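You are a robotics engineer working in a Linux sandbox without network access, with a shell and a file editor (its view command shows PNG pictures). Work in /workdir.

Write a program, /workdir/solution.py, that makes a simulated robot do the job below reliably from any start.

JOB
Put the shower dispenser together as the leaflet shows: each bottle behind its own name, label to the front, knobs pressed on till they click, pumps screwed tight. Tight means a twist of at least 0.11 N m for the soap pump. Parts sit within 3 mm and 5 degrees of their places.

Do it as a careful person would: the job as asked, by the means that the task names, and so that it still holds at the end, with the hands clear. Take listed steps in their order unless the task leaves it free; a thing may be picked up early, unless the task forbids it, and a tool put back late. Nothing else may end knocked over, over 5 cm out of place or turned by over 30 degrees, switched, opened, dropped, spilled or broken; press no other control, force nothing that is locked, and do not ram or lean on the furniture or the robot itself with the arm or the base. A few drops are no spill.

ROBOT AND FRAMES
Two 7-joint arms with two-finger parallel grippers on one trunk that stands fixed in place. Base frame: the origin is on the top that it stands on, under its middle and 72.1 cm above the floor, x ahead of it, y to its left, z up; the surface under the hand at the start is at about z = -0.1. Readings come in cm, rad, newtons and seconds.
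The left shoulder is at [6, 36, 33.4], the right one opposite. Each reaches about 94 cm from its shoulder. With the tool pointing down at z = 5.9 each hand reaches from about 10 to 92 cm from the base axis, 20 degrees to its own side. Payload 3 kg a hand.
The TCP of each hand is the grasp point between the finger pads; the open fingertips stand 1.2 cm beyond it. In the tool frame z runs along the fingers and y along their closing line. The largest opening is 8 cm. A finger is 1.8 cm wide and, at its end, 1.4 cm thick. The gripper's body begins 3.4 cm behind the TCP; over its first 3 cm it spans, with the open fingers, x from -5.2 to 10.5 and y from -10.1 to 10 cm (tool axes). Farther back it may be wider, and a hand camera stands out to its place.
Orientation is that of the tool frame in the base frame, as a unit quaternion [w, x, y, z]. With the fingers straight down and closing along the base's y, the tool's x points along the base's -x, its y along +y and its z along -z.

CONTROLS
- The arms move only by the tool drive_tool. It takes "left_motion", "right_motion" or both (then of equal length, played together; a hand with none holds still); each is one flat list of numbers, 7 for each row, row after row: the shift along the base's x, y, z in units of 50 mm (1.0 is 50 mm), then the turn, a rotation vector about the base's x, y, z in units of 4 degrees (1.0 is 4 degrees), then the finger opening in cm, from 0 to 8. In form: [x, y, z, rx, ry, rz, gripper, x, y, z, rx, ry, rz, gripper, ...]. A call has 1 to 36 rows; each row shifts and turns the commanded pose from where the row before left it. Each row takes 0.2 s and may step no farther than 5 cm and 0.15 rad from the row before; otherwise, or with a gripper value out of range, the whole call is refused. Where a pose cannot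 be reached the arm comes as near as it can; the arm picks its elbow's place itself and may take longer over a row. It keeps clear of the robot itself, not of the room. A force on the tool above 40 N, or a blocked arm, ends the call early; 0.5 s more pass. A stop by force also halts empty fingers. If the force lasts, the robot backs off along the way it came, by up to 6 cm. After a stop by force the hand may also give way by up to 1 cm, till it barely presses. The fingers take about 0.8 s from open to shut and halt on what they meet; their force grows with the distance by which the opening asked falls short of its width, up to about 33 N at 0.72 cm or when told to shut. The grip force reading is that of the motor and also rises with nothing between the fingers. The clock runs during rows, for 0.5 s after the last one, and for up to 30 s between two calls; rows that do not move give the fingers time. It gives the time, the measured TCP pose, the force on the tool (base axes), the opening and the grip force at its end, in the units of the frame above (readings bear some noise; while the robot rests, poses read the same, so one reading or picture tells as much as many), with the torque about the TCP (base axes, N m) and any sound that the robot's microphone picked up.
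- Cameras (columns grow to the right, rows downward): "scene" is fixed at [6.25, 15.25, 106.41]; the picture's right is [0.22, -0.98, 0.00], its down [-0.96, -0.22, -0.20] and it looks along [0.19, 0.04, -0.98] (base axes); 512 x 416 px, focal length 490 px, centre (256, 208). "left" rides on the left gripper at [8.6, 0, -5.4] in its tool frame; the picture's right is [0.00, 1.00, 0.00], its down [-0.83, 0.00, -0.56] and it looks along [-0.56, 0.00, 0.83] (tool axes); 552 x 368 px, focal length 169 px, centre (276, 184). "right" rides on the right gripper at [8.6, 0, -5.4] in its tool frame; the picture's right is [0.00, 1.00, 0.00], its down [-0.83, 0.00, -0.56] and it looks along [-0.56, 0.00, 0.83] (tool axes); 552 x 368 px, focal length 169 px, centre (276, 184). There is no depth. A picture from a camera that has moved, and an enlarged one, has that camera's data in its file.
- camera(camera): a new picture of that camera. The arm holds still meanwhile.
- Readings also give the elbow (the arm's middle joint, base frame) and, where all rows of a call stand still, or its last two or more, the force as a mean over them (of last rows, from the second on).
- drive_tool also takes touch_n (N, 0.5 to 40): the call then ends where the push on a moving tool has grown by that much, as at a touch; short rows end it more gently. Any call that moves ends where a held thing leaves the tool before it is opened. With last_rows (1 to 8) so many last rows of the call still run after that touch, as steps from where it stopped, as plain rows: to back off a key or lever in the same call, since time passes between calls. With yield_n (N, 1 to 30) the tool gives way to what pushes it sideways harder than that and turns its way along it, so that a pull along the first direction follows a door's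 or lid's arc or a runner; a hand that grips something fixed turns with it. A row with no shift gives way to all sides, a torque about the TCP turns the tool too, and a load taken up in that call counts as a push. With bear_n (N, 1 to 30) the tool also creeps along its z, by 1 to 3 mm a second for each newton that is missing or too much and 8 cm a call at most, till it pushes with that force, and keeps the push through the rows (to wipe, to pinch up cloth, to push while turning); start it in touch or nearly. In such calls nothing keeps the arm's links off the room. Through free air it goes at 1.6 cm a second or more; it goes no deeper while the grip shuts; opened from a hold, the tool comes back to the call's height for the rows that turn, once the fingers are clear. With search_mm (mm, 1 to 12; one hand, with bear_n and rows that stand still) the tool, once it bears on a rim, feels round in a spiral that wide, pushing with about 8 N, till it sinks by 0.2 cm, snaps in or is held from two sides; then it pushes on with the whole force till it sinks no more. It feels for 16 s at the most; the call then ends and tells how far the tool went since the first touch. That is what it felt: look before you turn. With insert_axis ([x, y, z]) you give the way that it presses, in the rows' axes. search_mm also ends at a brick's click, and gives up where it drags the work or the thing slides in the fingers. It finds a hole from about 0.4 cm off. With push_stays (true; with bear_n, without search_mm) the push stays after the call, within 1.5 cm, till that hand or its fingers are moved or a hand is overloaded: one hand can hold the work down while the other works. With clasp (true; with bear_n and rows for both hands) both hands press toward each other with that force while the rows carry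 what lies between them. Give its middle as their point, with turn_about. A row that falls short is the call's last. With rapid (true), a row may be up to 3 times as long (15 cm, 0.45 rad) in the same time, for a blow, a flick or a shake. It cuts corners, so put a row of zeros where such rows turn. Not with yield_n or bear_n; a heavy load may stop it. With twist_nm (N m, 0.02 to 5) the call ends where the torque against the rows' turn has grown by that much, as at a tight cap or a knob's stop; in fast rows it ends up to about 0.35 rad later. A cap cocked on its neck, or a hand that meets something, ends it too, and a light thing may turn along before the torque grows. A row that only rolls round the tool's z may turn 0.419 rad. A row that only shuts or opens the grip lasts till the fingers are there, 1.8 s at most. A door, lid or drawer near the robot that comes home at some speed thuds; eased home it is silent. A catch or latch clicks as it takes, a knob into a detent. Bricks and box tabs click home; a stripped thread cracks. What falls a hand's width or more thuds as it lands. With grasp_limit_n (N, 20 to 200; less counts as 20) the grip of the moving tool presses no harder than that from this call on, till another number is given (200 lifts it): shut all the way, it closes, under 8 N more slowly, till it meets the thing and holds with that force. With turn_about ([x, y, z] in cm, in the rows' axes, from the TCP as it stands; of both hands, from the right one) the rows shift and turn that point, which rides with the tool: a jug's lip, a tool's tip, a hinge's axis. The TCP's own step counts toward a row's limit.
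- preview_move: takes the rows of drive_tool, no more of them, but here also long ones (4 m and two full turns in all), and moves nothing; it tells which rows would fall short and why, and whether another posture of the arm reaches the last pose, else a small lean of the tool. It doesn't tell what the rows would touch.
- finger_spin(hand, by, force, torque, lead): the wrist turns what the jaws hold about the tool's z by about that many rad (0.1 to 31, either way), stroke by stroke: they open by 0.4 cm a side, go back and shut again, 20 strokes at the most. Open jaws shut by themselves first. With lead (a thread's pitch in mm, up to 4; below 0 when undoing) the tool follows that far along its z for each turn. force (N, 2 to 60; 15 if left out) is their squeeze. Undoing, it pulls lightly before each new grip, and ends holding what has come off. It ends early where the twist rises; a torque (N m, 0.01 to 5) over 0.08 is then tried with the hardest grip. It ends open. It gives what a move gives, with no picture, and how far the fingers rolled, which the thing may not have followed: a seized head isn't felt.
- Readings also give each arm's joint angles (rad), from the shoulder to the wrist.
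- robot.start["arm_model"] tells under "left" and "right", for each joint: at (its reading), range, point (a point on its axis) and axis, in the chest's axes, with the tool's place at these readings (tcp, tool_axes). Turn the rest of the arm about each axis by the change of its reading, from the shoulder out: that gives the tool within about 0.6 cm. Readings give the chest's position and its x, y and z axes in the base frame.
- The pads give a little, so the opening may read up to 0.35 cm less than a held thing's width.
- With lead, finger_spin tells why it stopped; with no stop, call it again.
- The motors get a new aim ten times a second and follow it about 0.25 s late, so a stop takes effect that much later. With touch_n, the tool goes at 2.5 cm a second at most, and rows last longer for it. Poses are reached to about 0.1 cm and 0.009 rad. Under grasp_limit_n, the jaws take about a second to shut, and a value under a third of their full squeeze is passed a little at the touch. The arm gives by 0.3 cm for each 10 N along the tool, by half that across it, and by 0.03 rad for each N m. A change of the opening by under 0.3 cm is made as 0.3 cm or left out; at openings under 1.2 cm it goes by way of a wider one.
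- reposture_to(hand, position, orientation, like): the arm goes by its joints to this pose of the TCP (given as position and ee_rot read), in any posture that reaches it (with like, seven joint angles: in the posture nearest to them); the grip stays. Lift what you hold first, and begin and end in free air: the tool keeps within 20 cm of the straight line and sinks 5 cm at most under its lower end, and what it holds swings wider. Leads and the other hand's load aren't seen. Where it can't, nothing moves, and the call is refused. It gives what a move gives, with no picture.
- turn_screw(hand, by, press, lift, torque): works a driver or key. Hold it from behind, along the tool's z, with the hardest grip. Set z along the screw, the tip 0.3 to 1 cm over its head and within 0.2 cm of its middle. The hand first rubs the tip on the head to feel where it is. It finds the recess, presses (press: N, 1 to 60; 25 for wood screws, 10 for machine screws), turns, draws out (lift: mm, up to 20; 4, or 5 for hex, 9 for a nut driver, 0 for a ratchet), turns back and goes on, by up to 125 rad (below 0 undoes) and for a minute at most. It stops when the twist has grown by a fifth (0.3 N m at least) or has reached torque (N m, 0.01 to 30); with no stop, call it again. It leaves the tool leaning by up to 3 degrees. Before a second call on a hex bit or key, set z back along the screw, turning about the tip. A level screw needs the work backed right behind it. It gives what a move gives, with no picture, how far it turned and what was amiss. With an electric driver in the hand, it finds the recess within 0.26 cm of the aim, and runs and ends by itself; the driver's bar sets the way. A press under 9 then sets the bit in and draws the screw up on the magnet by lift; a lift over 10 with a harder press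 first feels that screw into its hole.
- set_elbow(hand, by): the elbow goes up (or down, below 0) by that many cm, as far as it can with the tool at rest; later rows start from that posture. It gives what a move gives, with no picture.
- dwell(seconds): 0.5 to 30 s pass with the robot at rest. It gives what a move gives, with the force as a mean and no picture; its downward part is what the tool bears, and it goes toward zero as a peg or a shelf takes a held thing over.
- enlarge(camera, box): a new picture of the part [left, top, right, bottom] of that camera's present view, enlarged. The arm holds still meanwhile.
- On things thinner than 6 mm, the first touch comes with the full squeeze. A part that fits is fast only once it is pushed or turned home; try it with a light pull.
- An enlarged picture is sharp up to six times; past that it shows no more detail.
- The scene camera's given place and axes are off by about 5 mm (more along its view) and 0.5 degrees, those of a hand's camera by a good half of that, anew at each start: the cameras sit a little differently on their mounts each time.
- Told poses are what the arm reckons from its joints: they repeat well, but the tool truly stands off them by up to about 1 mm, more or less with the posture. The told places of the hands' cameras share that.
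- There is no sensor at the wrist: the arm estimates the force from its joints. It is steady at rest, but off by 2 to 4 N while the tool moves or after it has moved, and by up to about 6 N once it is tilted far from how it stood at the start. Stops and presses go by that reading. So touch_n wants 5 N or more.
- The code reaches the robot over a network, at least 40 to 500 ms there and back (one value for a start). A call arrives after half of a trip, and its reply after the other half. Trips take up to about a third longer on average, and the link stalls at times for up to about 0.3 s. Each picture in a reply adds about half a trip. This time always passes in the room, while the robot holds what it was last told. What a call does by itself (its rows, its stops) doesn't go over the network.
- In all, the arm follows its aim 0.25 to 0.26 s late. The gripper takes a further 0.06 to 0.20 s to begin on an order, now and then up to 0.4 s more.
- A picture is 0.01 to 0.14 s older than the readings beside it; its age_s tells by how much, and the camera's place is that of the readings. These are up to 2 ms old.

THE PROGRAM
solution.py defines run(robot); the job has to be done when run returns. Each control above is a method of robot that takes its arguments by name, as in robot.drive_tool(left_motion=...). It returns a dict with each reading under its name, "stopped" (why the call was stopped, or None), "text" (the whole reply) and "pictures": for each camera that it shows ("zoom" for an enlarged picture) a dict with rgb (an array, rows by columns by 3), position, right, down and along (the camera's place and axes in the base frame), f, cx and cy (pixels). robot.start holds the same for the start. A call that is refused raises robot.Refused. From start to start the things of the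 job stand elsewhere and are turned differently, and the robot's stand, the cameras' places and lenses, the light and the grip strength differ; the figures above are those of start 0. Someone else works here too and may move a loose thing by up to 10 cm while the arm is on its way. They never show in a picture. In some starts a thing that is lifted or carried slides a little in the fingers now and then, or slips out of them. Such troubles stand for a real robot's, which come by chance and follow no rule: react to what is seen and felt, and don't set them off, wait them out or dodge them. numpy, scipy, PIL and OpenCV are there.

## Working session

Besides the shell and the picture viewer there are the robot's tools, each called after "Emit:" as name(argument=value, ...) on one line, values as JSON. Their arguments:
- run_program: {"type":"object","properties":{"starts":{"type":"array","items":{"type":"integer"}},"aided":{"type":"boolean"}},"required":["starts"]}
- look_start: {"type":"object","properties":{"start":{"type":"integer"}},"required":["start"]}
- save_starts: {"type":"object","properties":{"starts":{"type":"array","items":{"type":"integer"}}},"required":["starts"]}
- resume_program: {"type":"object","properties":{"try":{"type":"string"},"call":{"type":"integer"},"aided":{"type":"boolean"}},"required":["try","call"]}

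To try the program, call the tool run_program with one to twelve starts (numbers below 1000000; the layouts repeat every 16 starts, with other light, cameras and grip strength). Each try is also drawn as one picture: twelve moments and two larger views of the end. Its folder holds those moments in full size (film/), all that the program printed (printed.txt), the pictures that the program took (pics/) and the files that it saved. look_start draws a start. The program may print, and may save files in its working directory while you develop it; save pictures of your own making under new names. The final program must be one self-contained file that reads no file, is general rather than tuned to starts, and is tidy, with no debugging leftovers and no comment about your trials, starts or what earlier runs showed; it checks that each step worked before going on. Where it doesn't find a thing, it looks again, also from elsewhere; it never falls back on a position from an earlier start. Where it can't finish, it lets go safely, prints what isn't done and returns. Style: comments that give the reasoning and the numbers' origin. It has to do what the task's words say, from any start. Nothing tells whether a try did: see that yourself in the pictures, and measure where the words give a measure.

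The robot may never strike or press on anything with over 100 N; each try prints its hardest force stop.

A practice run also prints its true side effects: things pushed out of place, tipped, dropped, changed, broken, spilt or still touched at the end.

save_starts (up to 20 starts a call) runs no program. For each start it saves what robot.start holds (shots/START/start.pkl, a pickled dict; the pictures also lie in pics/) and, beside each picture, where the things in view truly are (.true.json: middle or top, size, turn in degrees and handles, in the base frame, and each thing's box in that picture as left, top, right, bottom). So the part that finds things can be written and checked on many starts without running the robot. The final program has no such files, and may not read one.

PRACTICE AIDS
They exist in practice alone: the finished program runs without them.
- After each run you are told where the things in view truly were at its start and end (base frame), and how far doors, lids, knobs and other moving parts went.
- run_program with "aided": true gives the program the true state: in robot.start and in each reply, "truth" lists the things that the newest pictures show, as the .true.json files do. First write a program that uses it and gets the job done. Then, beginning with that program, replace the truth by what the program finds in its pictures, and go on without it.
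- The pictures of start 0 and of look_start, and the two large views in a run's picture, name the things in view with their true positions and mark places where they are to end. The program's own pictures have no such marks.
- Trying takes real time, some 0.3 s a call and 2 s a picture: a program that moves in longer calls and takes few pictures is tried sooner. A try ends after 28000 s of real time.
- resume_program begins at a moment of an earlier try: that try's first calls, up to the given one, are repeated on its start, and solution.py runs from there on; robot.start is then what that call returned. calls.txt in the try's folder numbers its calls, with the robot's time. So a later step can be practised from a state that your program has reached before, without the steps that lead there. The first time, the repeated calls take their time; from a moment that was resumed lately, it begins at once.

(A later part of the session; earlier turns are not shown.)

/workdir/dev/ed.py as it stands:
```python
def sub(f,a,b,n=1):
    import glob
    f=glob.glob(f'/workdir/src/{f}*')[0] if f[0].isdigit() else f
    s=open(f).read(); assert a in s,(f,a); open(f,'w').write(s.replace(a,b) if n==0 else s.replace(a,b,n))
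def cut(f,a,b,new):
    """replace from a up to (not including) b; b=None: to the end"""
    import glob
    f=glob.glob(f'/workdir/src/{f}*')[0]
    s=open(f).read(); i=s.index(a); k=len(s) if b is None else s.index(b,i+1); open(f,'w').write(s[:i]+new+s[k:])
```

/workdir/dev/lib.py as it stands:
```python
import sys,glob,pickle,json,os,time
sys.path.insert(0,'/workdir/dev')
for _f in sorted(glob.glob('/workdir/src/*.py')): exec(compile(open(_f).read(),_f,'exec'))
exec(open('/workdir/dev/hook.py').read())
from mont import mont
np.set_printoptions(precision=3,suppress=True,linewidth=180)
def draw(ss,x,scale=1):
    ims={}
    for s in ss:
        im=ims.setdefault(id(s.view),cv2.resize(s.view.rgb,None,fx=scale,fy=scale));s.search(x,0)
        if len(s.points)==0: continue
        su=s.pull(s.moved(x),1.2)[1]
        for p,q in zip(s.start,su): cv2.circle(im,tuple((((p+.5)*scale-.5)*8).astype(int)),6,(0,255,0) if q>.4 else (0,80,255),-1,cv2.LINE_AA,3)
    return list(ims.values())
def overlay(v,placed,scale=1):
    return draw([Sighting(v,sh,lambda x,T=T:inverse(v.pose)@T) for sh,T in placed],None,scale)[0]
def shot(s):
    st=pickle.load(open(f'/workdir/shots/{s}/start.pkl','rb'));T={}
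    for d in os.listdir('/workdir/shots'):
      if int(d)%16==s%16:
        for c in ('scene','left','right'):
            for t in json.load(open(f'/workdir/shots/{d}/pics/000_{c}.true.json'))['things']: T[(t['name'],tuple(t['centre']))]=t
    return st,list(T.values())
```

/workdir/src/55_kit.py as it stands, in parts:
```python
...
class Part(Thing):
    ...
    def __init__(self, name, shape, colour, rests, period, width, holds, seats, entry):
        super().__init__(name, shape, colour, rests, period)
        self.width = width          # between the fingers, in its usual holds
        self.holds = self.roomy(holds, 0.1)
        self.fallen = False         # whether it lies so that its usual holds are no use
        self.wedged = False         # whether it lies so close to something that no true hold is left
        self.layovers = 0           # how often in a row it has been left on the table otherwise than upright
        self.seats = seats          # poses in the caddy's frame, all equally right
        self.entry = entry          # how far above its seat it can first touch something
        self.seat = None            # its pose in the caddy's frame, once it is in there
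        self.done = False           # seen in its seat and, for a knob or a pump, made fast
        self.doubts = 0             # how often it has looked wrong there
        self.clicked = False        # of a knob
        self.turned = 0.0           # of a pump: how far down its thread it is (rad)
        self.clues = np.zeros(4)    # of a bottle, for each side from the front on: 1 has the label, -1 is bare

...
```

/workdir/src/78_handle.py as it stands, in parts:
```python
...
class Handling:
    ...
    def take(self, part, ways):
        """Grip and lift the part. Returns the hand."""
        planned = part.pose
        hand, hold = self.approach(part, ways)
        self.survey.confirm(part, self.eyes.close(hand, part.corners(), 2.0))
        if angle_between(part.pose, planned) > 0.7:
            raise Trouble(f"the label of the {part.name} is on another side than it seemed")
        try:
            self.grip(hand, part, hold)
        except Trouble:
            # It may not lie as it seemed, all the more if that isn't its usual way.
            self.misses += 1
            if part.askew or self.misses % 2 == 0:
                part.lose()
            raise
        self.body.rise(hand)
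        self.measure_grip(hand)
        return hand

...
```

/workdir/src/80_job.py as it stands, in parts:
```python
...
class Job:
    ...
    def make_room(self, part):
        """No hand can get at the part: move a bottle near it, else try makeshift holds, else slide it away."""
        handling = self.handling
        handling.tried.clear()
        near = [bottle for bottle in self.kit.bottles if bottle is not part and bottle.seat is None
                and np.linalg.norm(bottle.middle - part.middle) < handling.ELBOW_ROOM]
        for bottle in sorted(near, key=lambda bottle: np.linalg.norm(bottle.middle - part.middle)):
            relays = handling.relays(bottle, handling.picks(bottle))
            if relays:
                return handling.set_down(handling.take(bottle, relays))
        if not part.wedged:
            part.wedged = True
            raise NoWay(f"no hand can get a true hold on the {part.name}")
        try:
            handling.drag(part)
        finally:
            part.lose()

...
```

```bash
cd /workdir/dev && python - <<'EOF'
from ed import *
sub('55','''        self.layovers = 0 ''','''        self.impasses = 0           # how often no hand could get at it
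        self.layovers = 0 ''')
sub('80','''        if not part.wedged:
            part.wedged = True
''','''        part.impasses += 1
        if part.impasses % 2:
            part.wedged = True
''')
sub('80','''move a bottle near it, else try makeshift holds, else slide it away."""''','''move a bottle near it; else try makeshift holds and sliding it, by turns."""''')
sub('78','''            self.misses += 1
''','''            self.misses += 1
            self.tried += self.tried[-1:] * 4
''')
EOF
sed -n 30,56p hook.py; sed -n 1,60p kin.py
```

```text
                    old.append((c,t.get('tilt',0)))
                    if not any(s.last.get(x+'_grasp_force',0)>8 and np.linalg.norm(c-s.last[x+'_position'])<9 for x in HANDS) or 'heard' in r['text']: print('   TRUTH',t['name'],t['centre'],t['yaw'],t.get('tilt'),file=s.log,flush=True)
            s.last.update(r)
            return r
        return f
def checkpoint(j,name):
    if not hasattr(j,'eyes'): j.eyes=j
    ts=j.room.things
    dump(f'ck_{name}.pkl',dict(n=j.robot.n,start={k:v for k,v in j.robot.start.items() if k!='truth'},cal=j.eyes.mount_error,asked=j.body.asked,trail=j.body.trail,readings={k:v for k,v in j.body.readings.items() if k not in('pictures','truth')},
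        things=[{k:([ts.index(b) for b in v] if k=='bearers' else v) for k,v in vars(t).items() if k in('pose','seats','fitted','bearers','seat','done','clicked','doubts','width','turned','clues','last_pose','askew','fallen')} for t in ts],
        room={k:v for k,v in vars(j.room).items() if k!='things'},load={h:l and (ts.index(l[0]),l[1]) for h,l in j.body.load.items()}))
    print('checkpoint',name,'call',j.robot.n) #DEV
def restore(robot,path):
    c=pickle.load(open(path,'rb'));j=Job(Proxy(robot,c['start'],c['n']));ts=j.room.things
    for t,d in zip(ts,c['things']):
        for k,v in d.items():
            if k=='facing': t.clues=np.array([1.,0,0,0])*v; t.done=d.get('seat') is not None
            elif k=='last_seen': t.last_pose=None if v is None else frame(v-t.shape.middle)
            elif k!='width': setattr(t,k,[ts[i] for i in v] if k=='bearers' else v)
    vars(j.room).update(c['room']);j.body.asked=c['asked'];j.body.catches=sum(k.clicked for k in j.kit.knobs);j.body.trail=c.get('trail',j.body.trail);j.body.readings.update(c['readings']);j.body.readings.update(robot.start)
    for h in HANDS:
        j.eyes.mount_error[h][:]=c['cal'][h];l=c['load'][h];j.body.load[h]=l and (ts[l[0]],l[1])
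    return j
_n=[0]
def show(v,placed,tag,room=None):
    im=v.rgb.copy()
    for sh,T in placed:
# offline kinematic run of the whole job (no vision): python kin.py [-v] [-m seed] layouts...
from fake import *
import traceback
class Kin:
    class Refused(Exception): pass
    def __init__(s,j): s.j=j;s.start=j.robot.start;s.n=0;s.q={h:j.body.joints(h) for h in HANDS};s.w={h:8. for h in HANDS};s.swings=0
    def reply(s,stopped=None):
        s.n+=1;r=dict(text='heard: snap',stopped=stopped)
        for h in HANDS:
            T=s.j.body.arms[h].tool_pose(s.q[h])[0]
            r.update({h+'_joint angles':s.q[h],h+'_position':T[:3,3],h+'_ee_rot':np.roll(Rotation.from_matrix(T[:3,:3]).as_quat(),1),h+'_gripper_width':s.w[h],h+'_ft_torque':0})
        return r
    def dwell(s,**k): return s.reply()
    def reposture_to(s,hand,like,**k): s.q[hand]=np.array(like);s.swings+=1;return s.reply()
    def track(s,k):
        h='left' if 'left_motion' in k else 'right';a=s.j.body.arms[h];q=s.q[h];T=a.tool_pose(q)[0];bad=False
        about=apply(inverse(T),T[:3,3]+k.get('turn_about',np.zeros(3)))
        for r in np.reshape(k[h+'_motion'],(-1,7)):
            if np.any(r[:6]):
                p=apply(T,about)+5*r[:3];R=turn(rad(4*r[3:6]))@T[:3,:3];T=frame(p-R@about,R)
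                qq,ok=a.solve(T,[q],spare=.005);q=qq[0];bad|=not ok[0]
        return h,q,T,r[6],bad
    def preview_move(s,**k): return dict(text='fall short' if s.track(k)[4] else 'ok')
    def drive_tool(s,**k):
        h,s.q[h],T,w,bad=s.track(k)
        if w>0: s.w[h]=w
        elif not s.j.body.load[h]: s.w[h]-=s.j.handling.GAPE if s.w[h]>s.j.handling.GAPE else 0
        return s.reply()
def over(j,p,i):
    x,y,_=apply(inverse(j.room.table),p);return i<-x<TABLE_DEEP-i and abs(y)<j.room.width/2-i
def kin_job(s,move=0):
    j=fake_job(s);k=j.kit;rng=np.random.default_rng([s,move]);j.room.cruise=BOTTLE_HIGH;j.room.bar_rest=k.bar.pose
    if s==5: k.knobs[1].pose=shift(14.82,-46.65,j.room.level)
    for t in k.parts:
        if t.pose is None: t.pose=shift(*apply(k.rack.pose,(rng.uniform(-6,6),-8,0))[:2],j.room.level)
    for i,t in zip(rng.permutation(3),k.bottles): t.seats=[shift((i-1)*PITCH,ROW_Y,FLOOR)];t.clues[0]=1
    for p in k.pumps: p.bearers=[k.rack]
    if move:
        for t in [k.caddy,k.dish,*k.bottles,*k.knobs]:
            for _ in range(20):
                T=shift(*(rng.uniform(3,10)*unit(rng.normal(size=2))))@t.pose@spin(z=rng.normal(0,.2) if t in(k.caddy,k.dish) else rng.uniform(0,7))
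                pts=apply(T,t.shape.points)
                if Blocks(j.room.placed([t])+j.body.fixed).gap(pts[None],np.zeros(len(pts)))[0]>2.5 and over(j,T[:3,3],6): t.pose=T;break
    j.robot=j.body.robot=Kin(j);j.body.readings.update(j.robot.reply())
    S=j.survey;none=lambda *a,**k:None
    j.eyes.wide=j.eyes.close=S.find=S.confirm=S.measure_caddy=j.handling.measure_grip=none
    j.eyes.measure=lambda t,p,*a,**k:(p,.8);S.review=lambda *a:[];S.nozzle_lag=lambda *a:.5;S.is_in_seat=lambda *a:True;j.fitting.feel=lambda *a:True
    return j
import lib
def quiet(verbose):
    out=[]
    def pr(*a,**k):
        out.append(' '.join(map(str,a)))
        if verbose: builtins.print(*a)
    lib.print=pr;lib.show=lib.checkpoint=lib.dump=lambda *a,**k:None
    return out
def brief(out):
    r=[]
    for l in out:
        w=l.split()
```

```bash
cd /workdir/dev && cat par.sh; (timeout 570 python kin.py 0 1 2 3 4 5 6 7 > /tmp/a.txt 2>&1 & timeout 570 python kin.py 8 9 10 11 12 13 14 15 > /tmp/b.txt 2>&1; wait; cat /tmp/a.txt /tmp/b.txt | cut -c1-260)
```

```text
#!/bin/bash
# par.sh script opts -- items : splits the items over two processes
export OMP_NUM_THREADS=1 OPENBLAS_NUM_THREADS=1
cmd=(); while [ "$1" != "--" ]; do cmd+=("$1"); shift; done; shift
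a=();b=();i=0; for x in "$@"; do if (( i++ % 2 )); then b+=($x); else a+=($x); fi; done
timeout 570 python "${cmd[@]}" "${a[@]}" > /tmp/a.txt 2>&1 & timeout 570 python "${cmd[@]}" "${b[@]}" > /tmp/b.txt 2>&1; wait; cat /tmp/a.txt /tmp/b.txt
0 OK di r1.8 | bo l1.4 | bo l3.1 | bo l2.0 | ba l0.5 | kn r0.1 | kn r2.0 | pu r0.1 | pu r0.1 | pu l0.3 [318 calls 71 swings 20s]
1 OK di r0.7 | bo l2.7 | bo l1.1 | bo l2.4 | ba l0.6 | kn r4.0 | kn r0.4 | pu r0.0 | pu r0.1 | pu r0.1 [316 calls 69 swings 24s]
2 OK di l2.6 | bo r0.2 | bo r0.1 | bo l0.3 | ba l0.3 | kn l2.8 | kn r1.7 | pu r0.1 | pu r0.2 | pu r0.2 [302 calls 57 swings 15s]
3 OK di r3.9 | bo l0.2 | bo r0.4 | bo r0.1 | ba l1.3 | kn r1.4 | kn r1.1 | pu r0.1 | pu r0.5 | pu r0.8 [299 calls 56 swings 15s]
4 OK di r5.3 | bo r0.1 | bo r0.1 | bo l0.1 | ba l0.2 | kn l0.6 | kn r2.8 | pu r0.8 | pu r0.5 | pu r0.2 [327 calls 80 swings 29s]
5 OK di r3.7 s0 l0.8 | bo l0.7 | bo l1.3 | bo l0.1 | ba l5.4 | kn r8.2 | kn r5.6 | pu r1.7 | pu r1.8 | pu r1.9 [371 calls 103 swings 42s]
6 OK di r4.2 p r4.3 | bo r0.1 | bo r0.1 | bo l0.4 | ba l0.2 | kn l2.8 | kn r4.6 | pu r0.6 | pu r0.7 | pu r1.0 [323 calls 76 swings 30s]
7 OK di r5.0 s0 l0.7 | bo r0.6 | bo r2.0 | bo l0.3 | ba l0.2 | kn r6.0 r6.5 r7.1 r6.5 | kn r4.6 | pu r1.7 | pu r1.6 | pu r1.9 [345 calls 81 swings 32s]
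8 OK di l4.4 | bo r0.3 | bo r0.1 | bo l0.2 | ba l0.2 | kn l1.0 | kn r1.8 | pu r0.4 | pu r0.3 | pu r0.2 [295 calls 48 swings 31s]
9 OK di l2.4 | bo r2.2 n r2.6 | bo r3.4 n l3.9 n l4.5 n l4.1 n r5.3 n r5.8 n r6.6 l6.2 n r3.4 n l3.9 n | bo l3.1 | ba r2.4 | kn r4.1 | kn r0.5 | pu l0.2 | pu l0.4 | pu r1.1 [371 calls 118 swings 72s]
10 OK di r6.0 s0 l0.7 | bo r0.5 | bo r0.1 | bo l0.1 | ba l0.2 | kn l1.8 | kn r3.6 | pu r1.4 | pu r1.1 | pu r0.6 [341 calls 79 swings 36s]
11 OK di l5.1 | bo l0.0 | bo l0.0 | bo l0.1 | ba l0.2 | kn l2.1 | kn r2.5 | pu r0.4 | pu r0.6 | pu r1.2 [306 calls 60 swings 43s]
12 OK di r5.8 s0 l0.7 | bo r0.5 | bo r0.4 | bo r0.1 | ba l0.2 | kn l0.3 | kn r2.6 | pu r0.2 | pu r0.2 | pu r0.5 [339 calls 81 swings 30s]
13 OK di r5.3 | bo l0.6 | bo r1.2 | bo l0.1 | ba l0.2 | kn l1.5 | kn l3.0 | pu r0.8 | pu r1.3 | pu r1.6 [324 calls 75 swings 22s]
14 OK di r5.0 | bo r1.4 | bo r0.4 | bo l1.1 | ba l0.2 | kn l1.2 | kn r1.8 | pu r0.6 | pu r1.3 | pu r1.6 [322 calls 72 swings 25s]
15 OK di l3.2 s0 l0.6 | bo l1.1 | bo r0.5 | bo l0.1 | ba l0.2 | kn r1.3 | kn r2.2 | pu r0.2 | pu r0.2 | pu r0.2 [325 calls 69 swings 25s]
```

```bash
cd /workdir && cat dev/build.sh && ls runs | tail -5 && dev/build.sh && wc -l solution.py && awk 'length>120' solution.py | head; grep -n "DEV\|truth\|open(\|imwrite\|pickle" solution.py | head -20
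```

```text
#!/bin/bash
# usage: dev/build.sh [dev run file]   (no argument: the final program, #DEV lines stripped)
cd /workdir
if [ -z "$1" ]; then cat src/*.py | grep -v '#DEV$' > solution.py; else cat src/*.py dev/hook.py "$@" > solution.py; fi
python -m py_compile solution.py && wc -l solution.py
063_start3018
063_start3021
063_start3025
063_start3027
063_start3031
3018 solution.py
3018 solution.py
```

```bash
cd /workdir; cat dev/r0.py
```

```text
(no output)
```

```bash
cd /workdir && cp solution.py dev/final_v3.py && tail -40 solution.py
```

```text
    def clear_hands(self):
        body = self.body
        for hand in HANDS:
            # What is in its seat may be fast there, and must not be pulled on.
            if body.load[hand] and body.load[hand][0].seat is not None:
                body.release(hand)
            if not body.load[hand] and body.asked[hand] == 0:
                body.set_opening(hand, body.opening(hand) + 1.0, wait=3)
            body.rise(hand)

    def put_down(self):
        def step():
            self.survey.locate(self.kit.caddy)
            self.handling.set_down(hand)

        for hand in HANDS:
            if self.body.load[hand]:
                self.insist("putting down", step, lambda: not self.body.load[hand], 2)

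    def let_go(self):
        """Whatever is still held is left right under the hand."""
        body = self.body
        for hand in HANDS:
            if body.load[hand]:
                body.trail[hand].append(body.tool(hand))
                height = body.load[hand][0].corners()[:, 2].min() - self.room.level
                body.step(hand, -height * UP, touch_n=self.handling.TOUCH)
                body.release(hand)


def run(robot):
    job = Job(robot)
    for stage in (job.work, job.put_down, job.let_go, job.clear_hands):
        try:
            stage()
        except Exception as trouble:     # whatever went wrong, the hands still have to let go and get clear
            print(f"Stopped: {trouble}.")
    missing = [part.name for part in job.kit.parts if not part.done]
    print("Not done: " + ", ".join(missing) if missing else "The dispenser is put together.")
```

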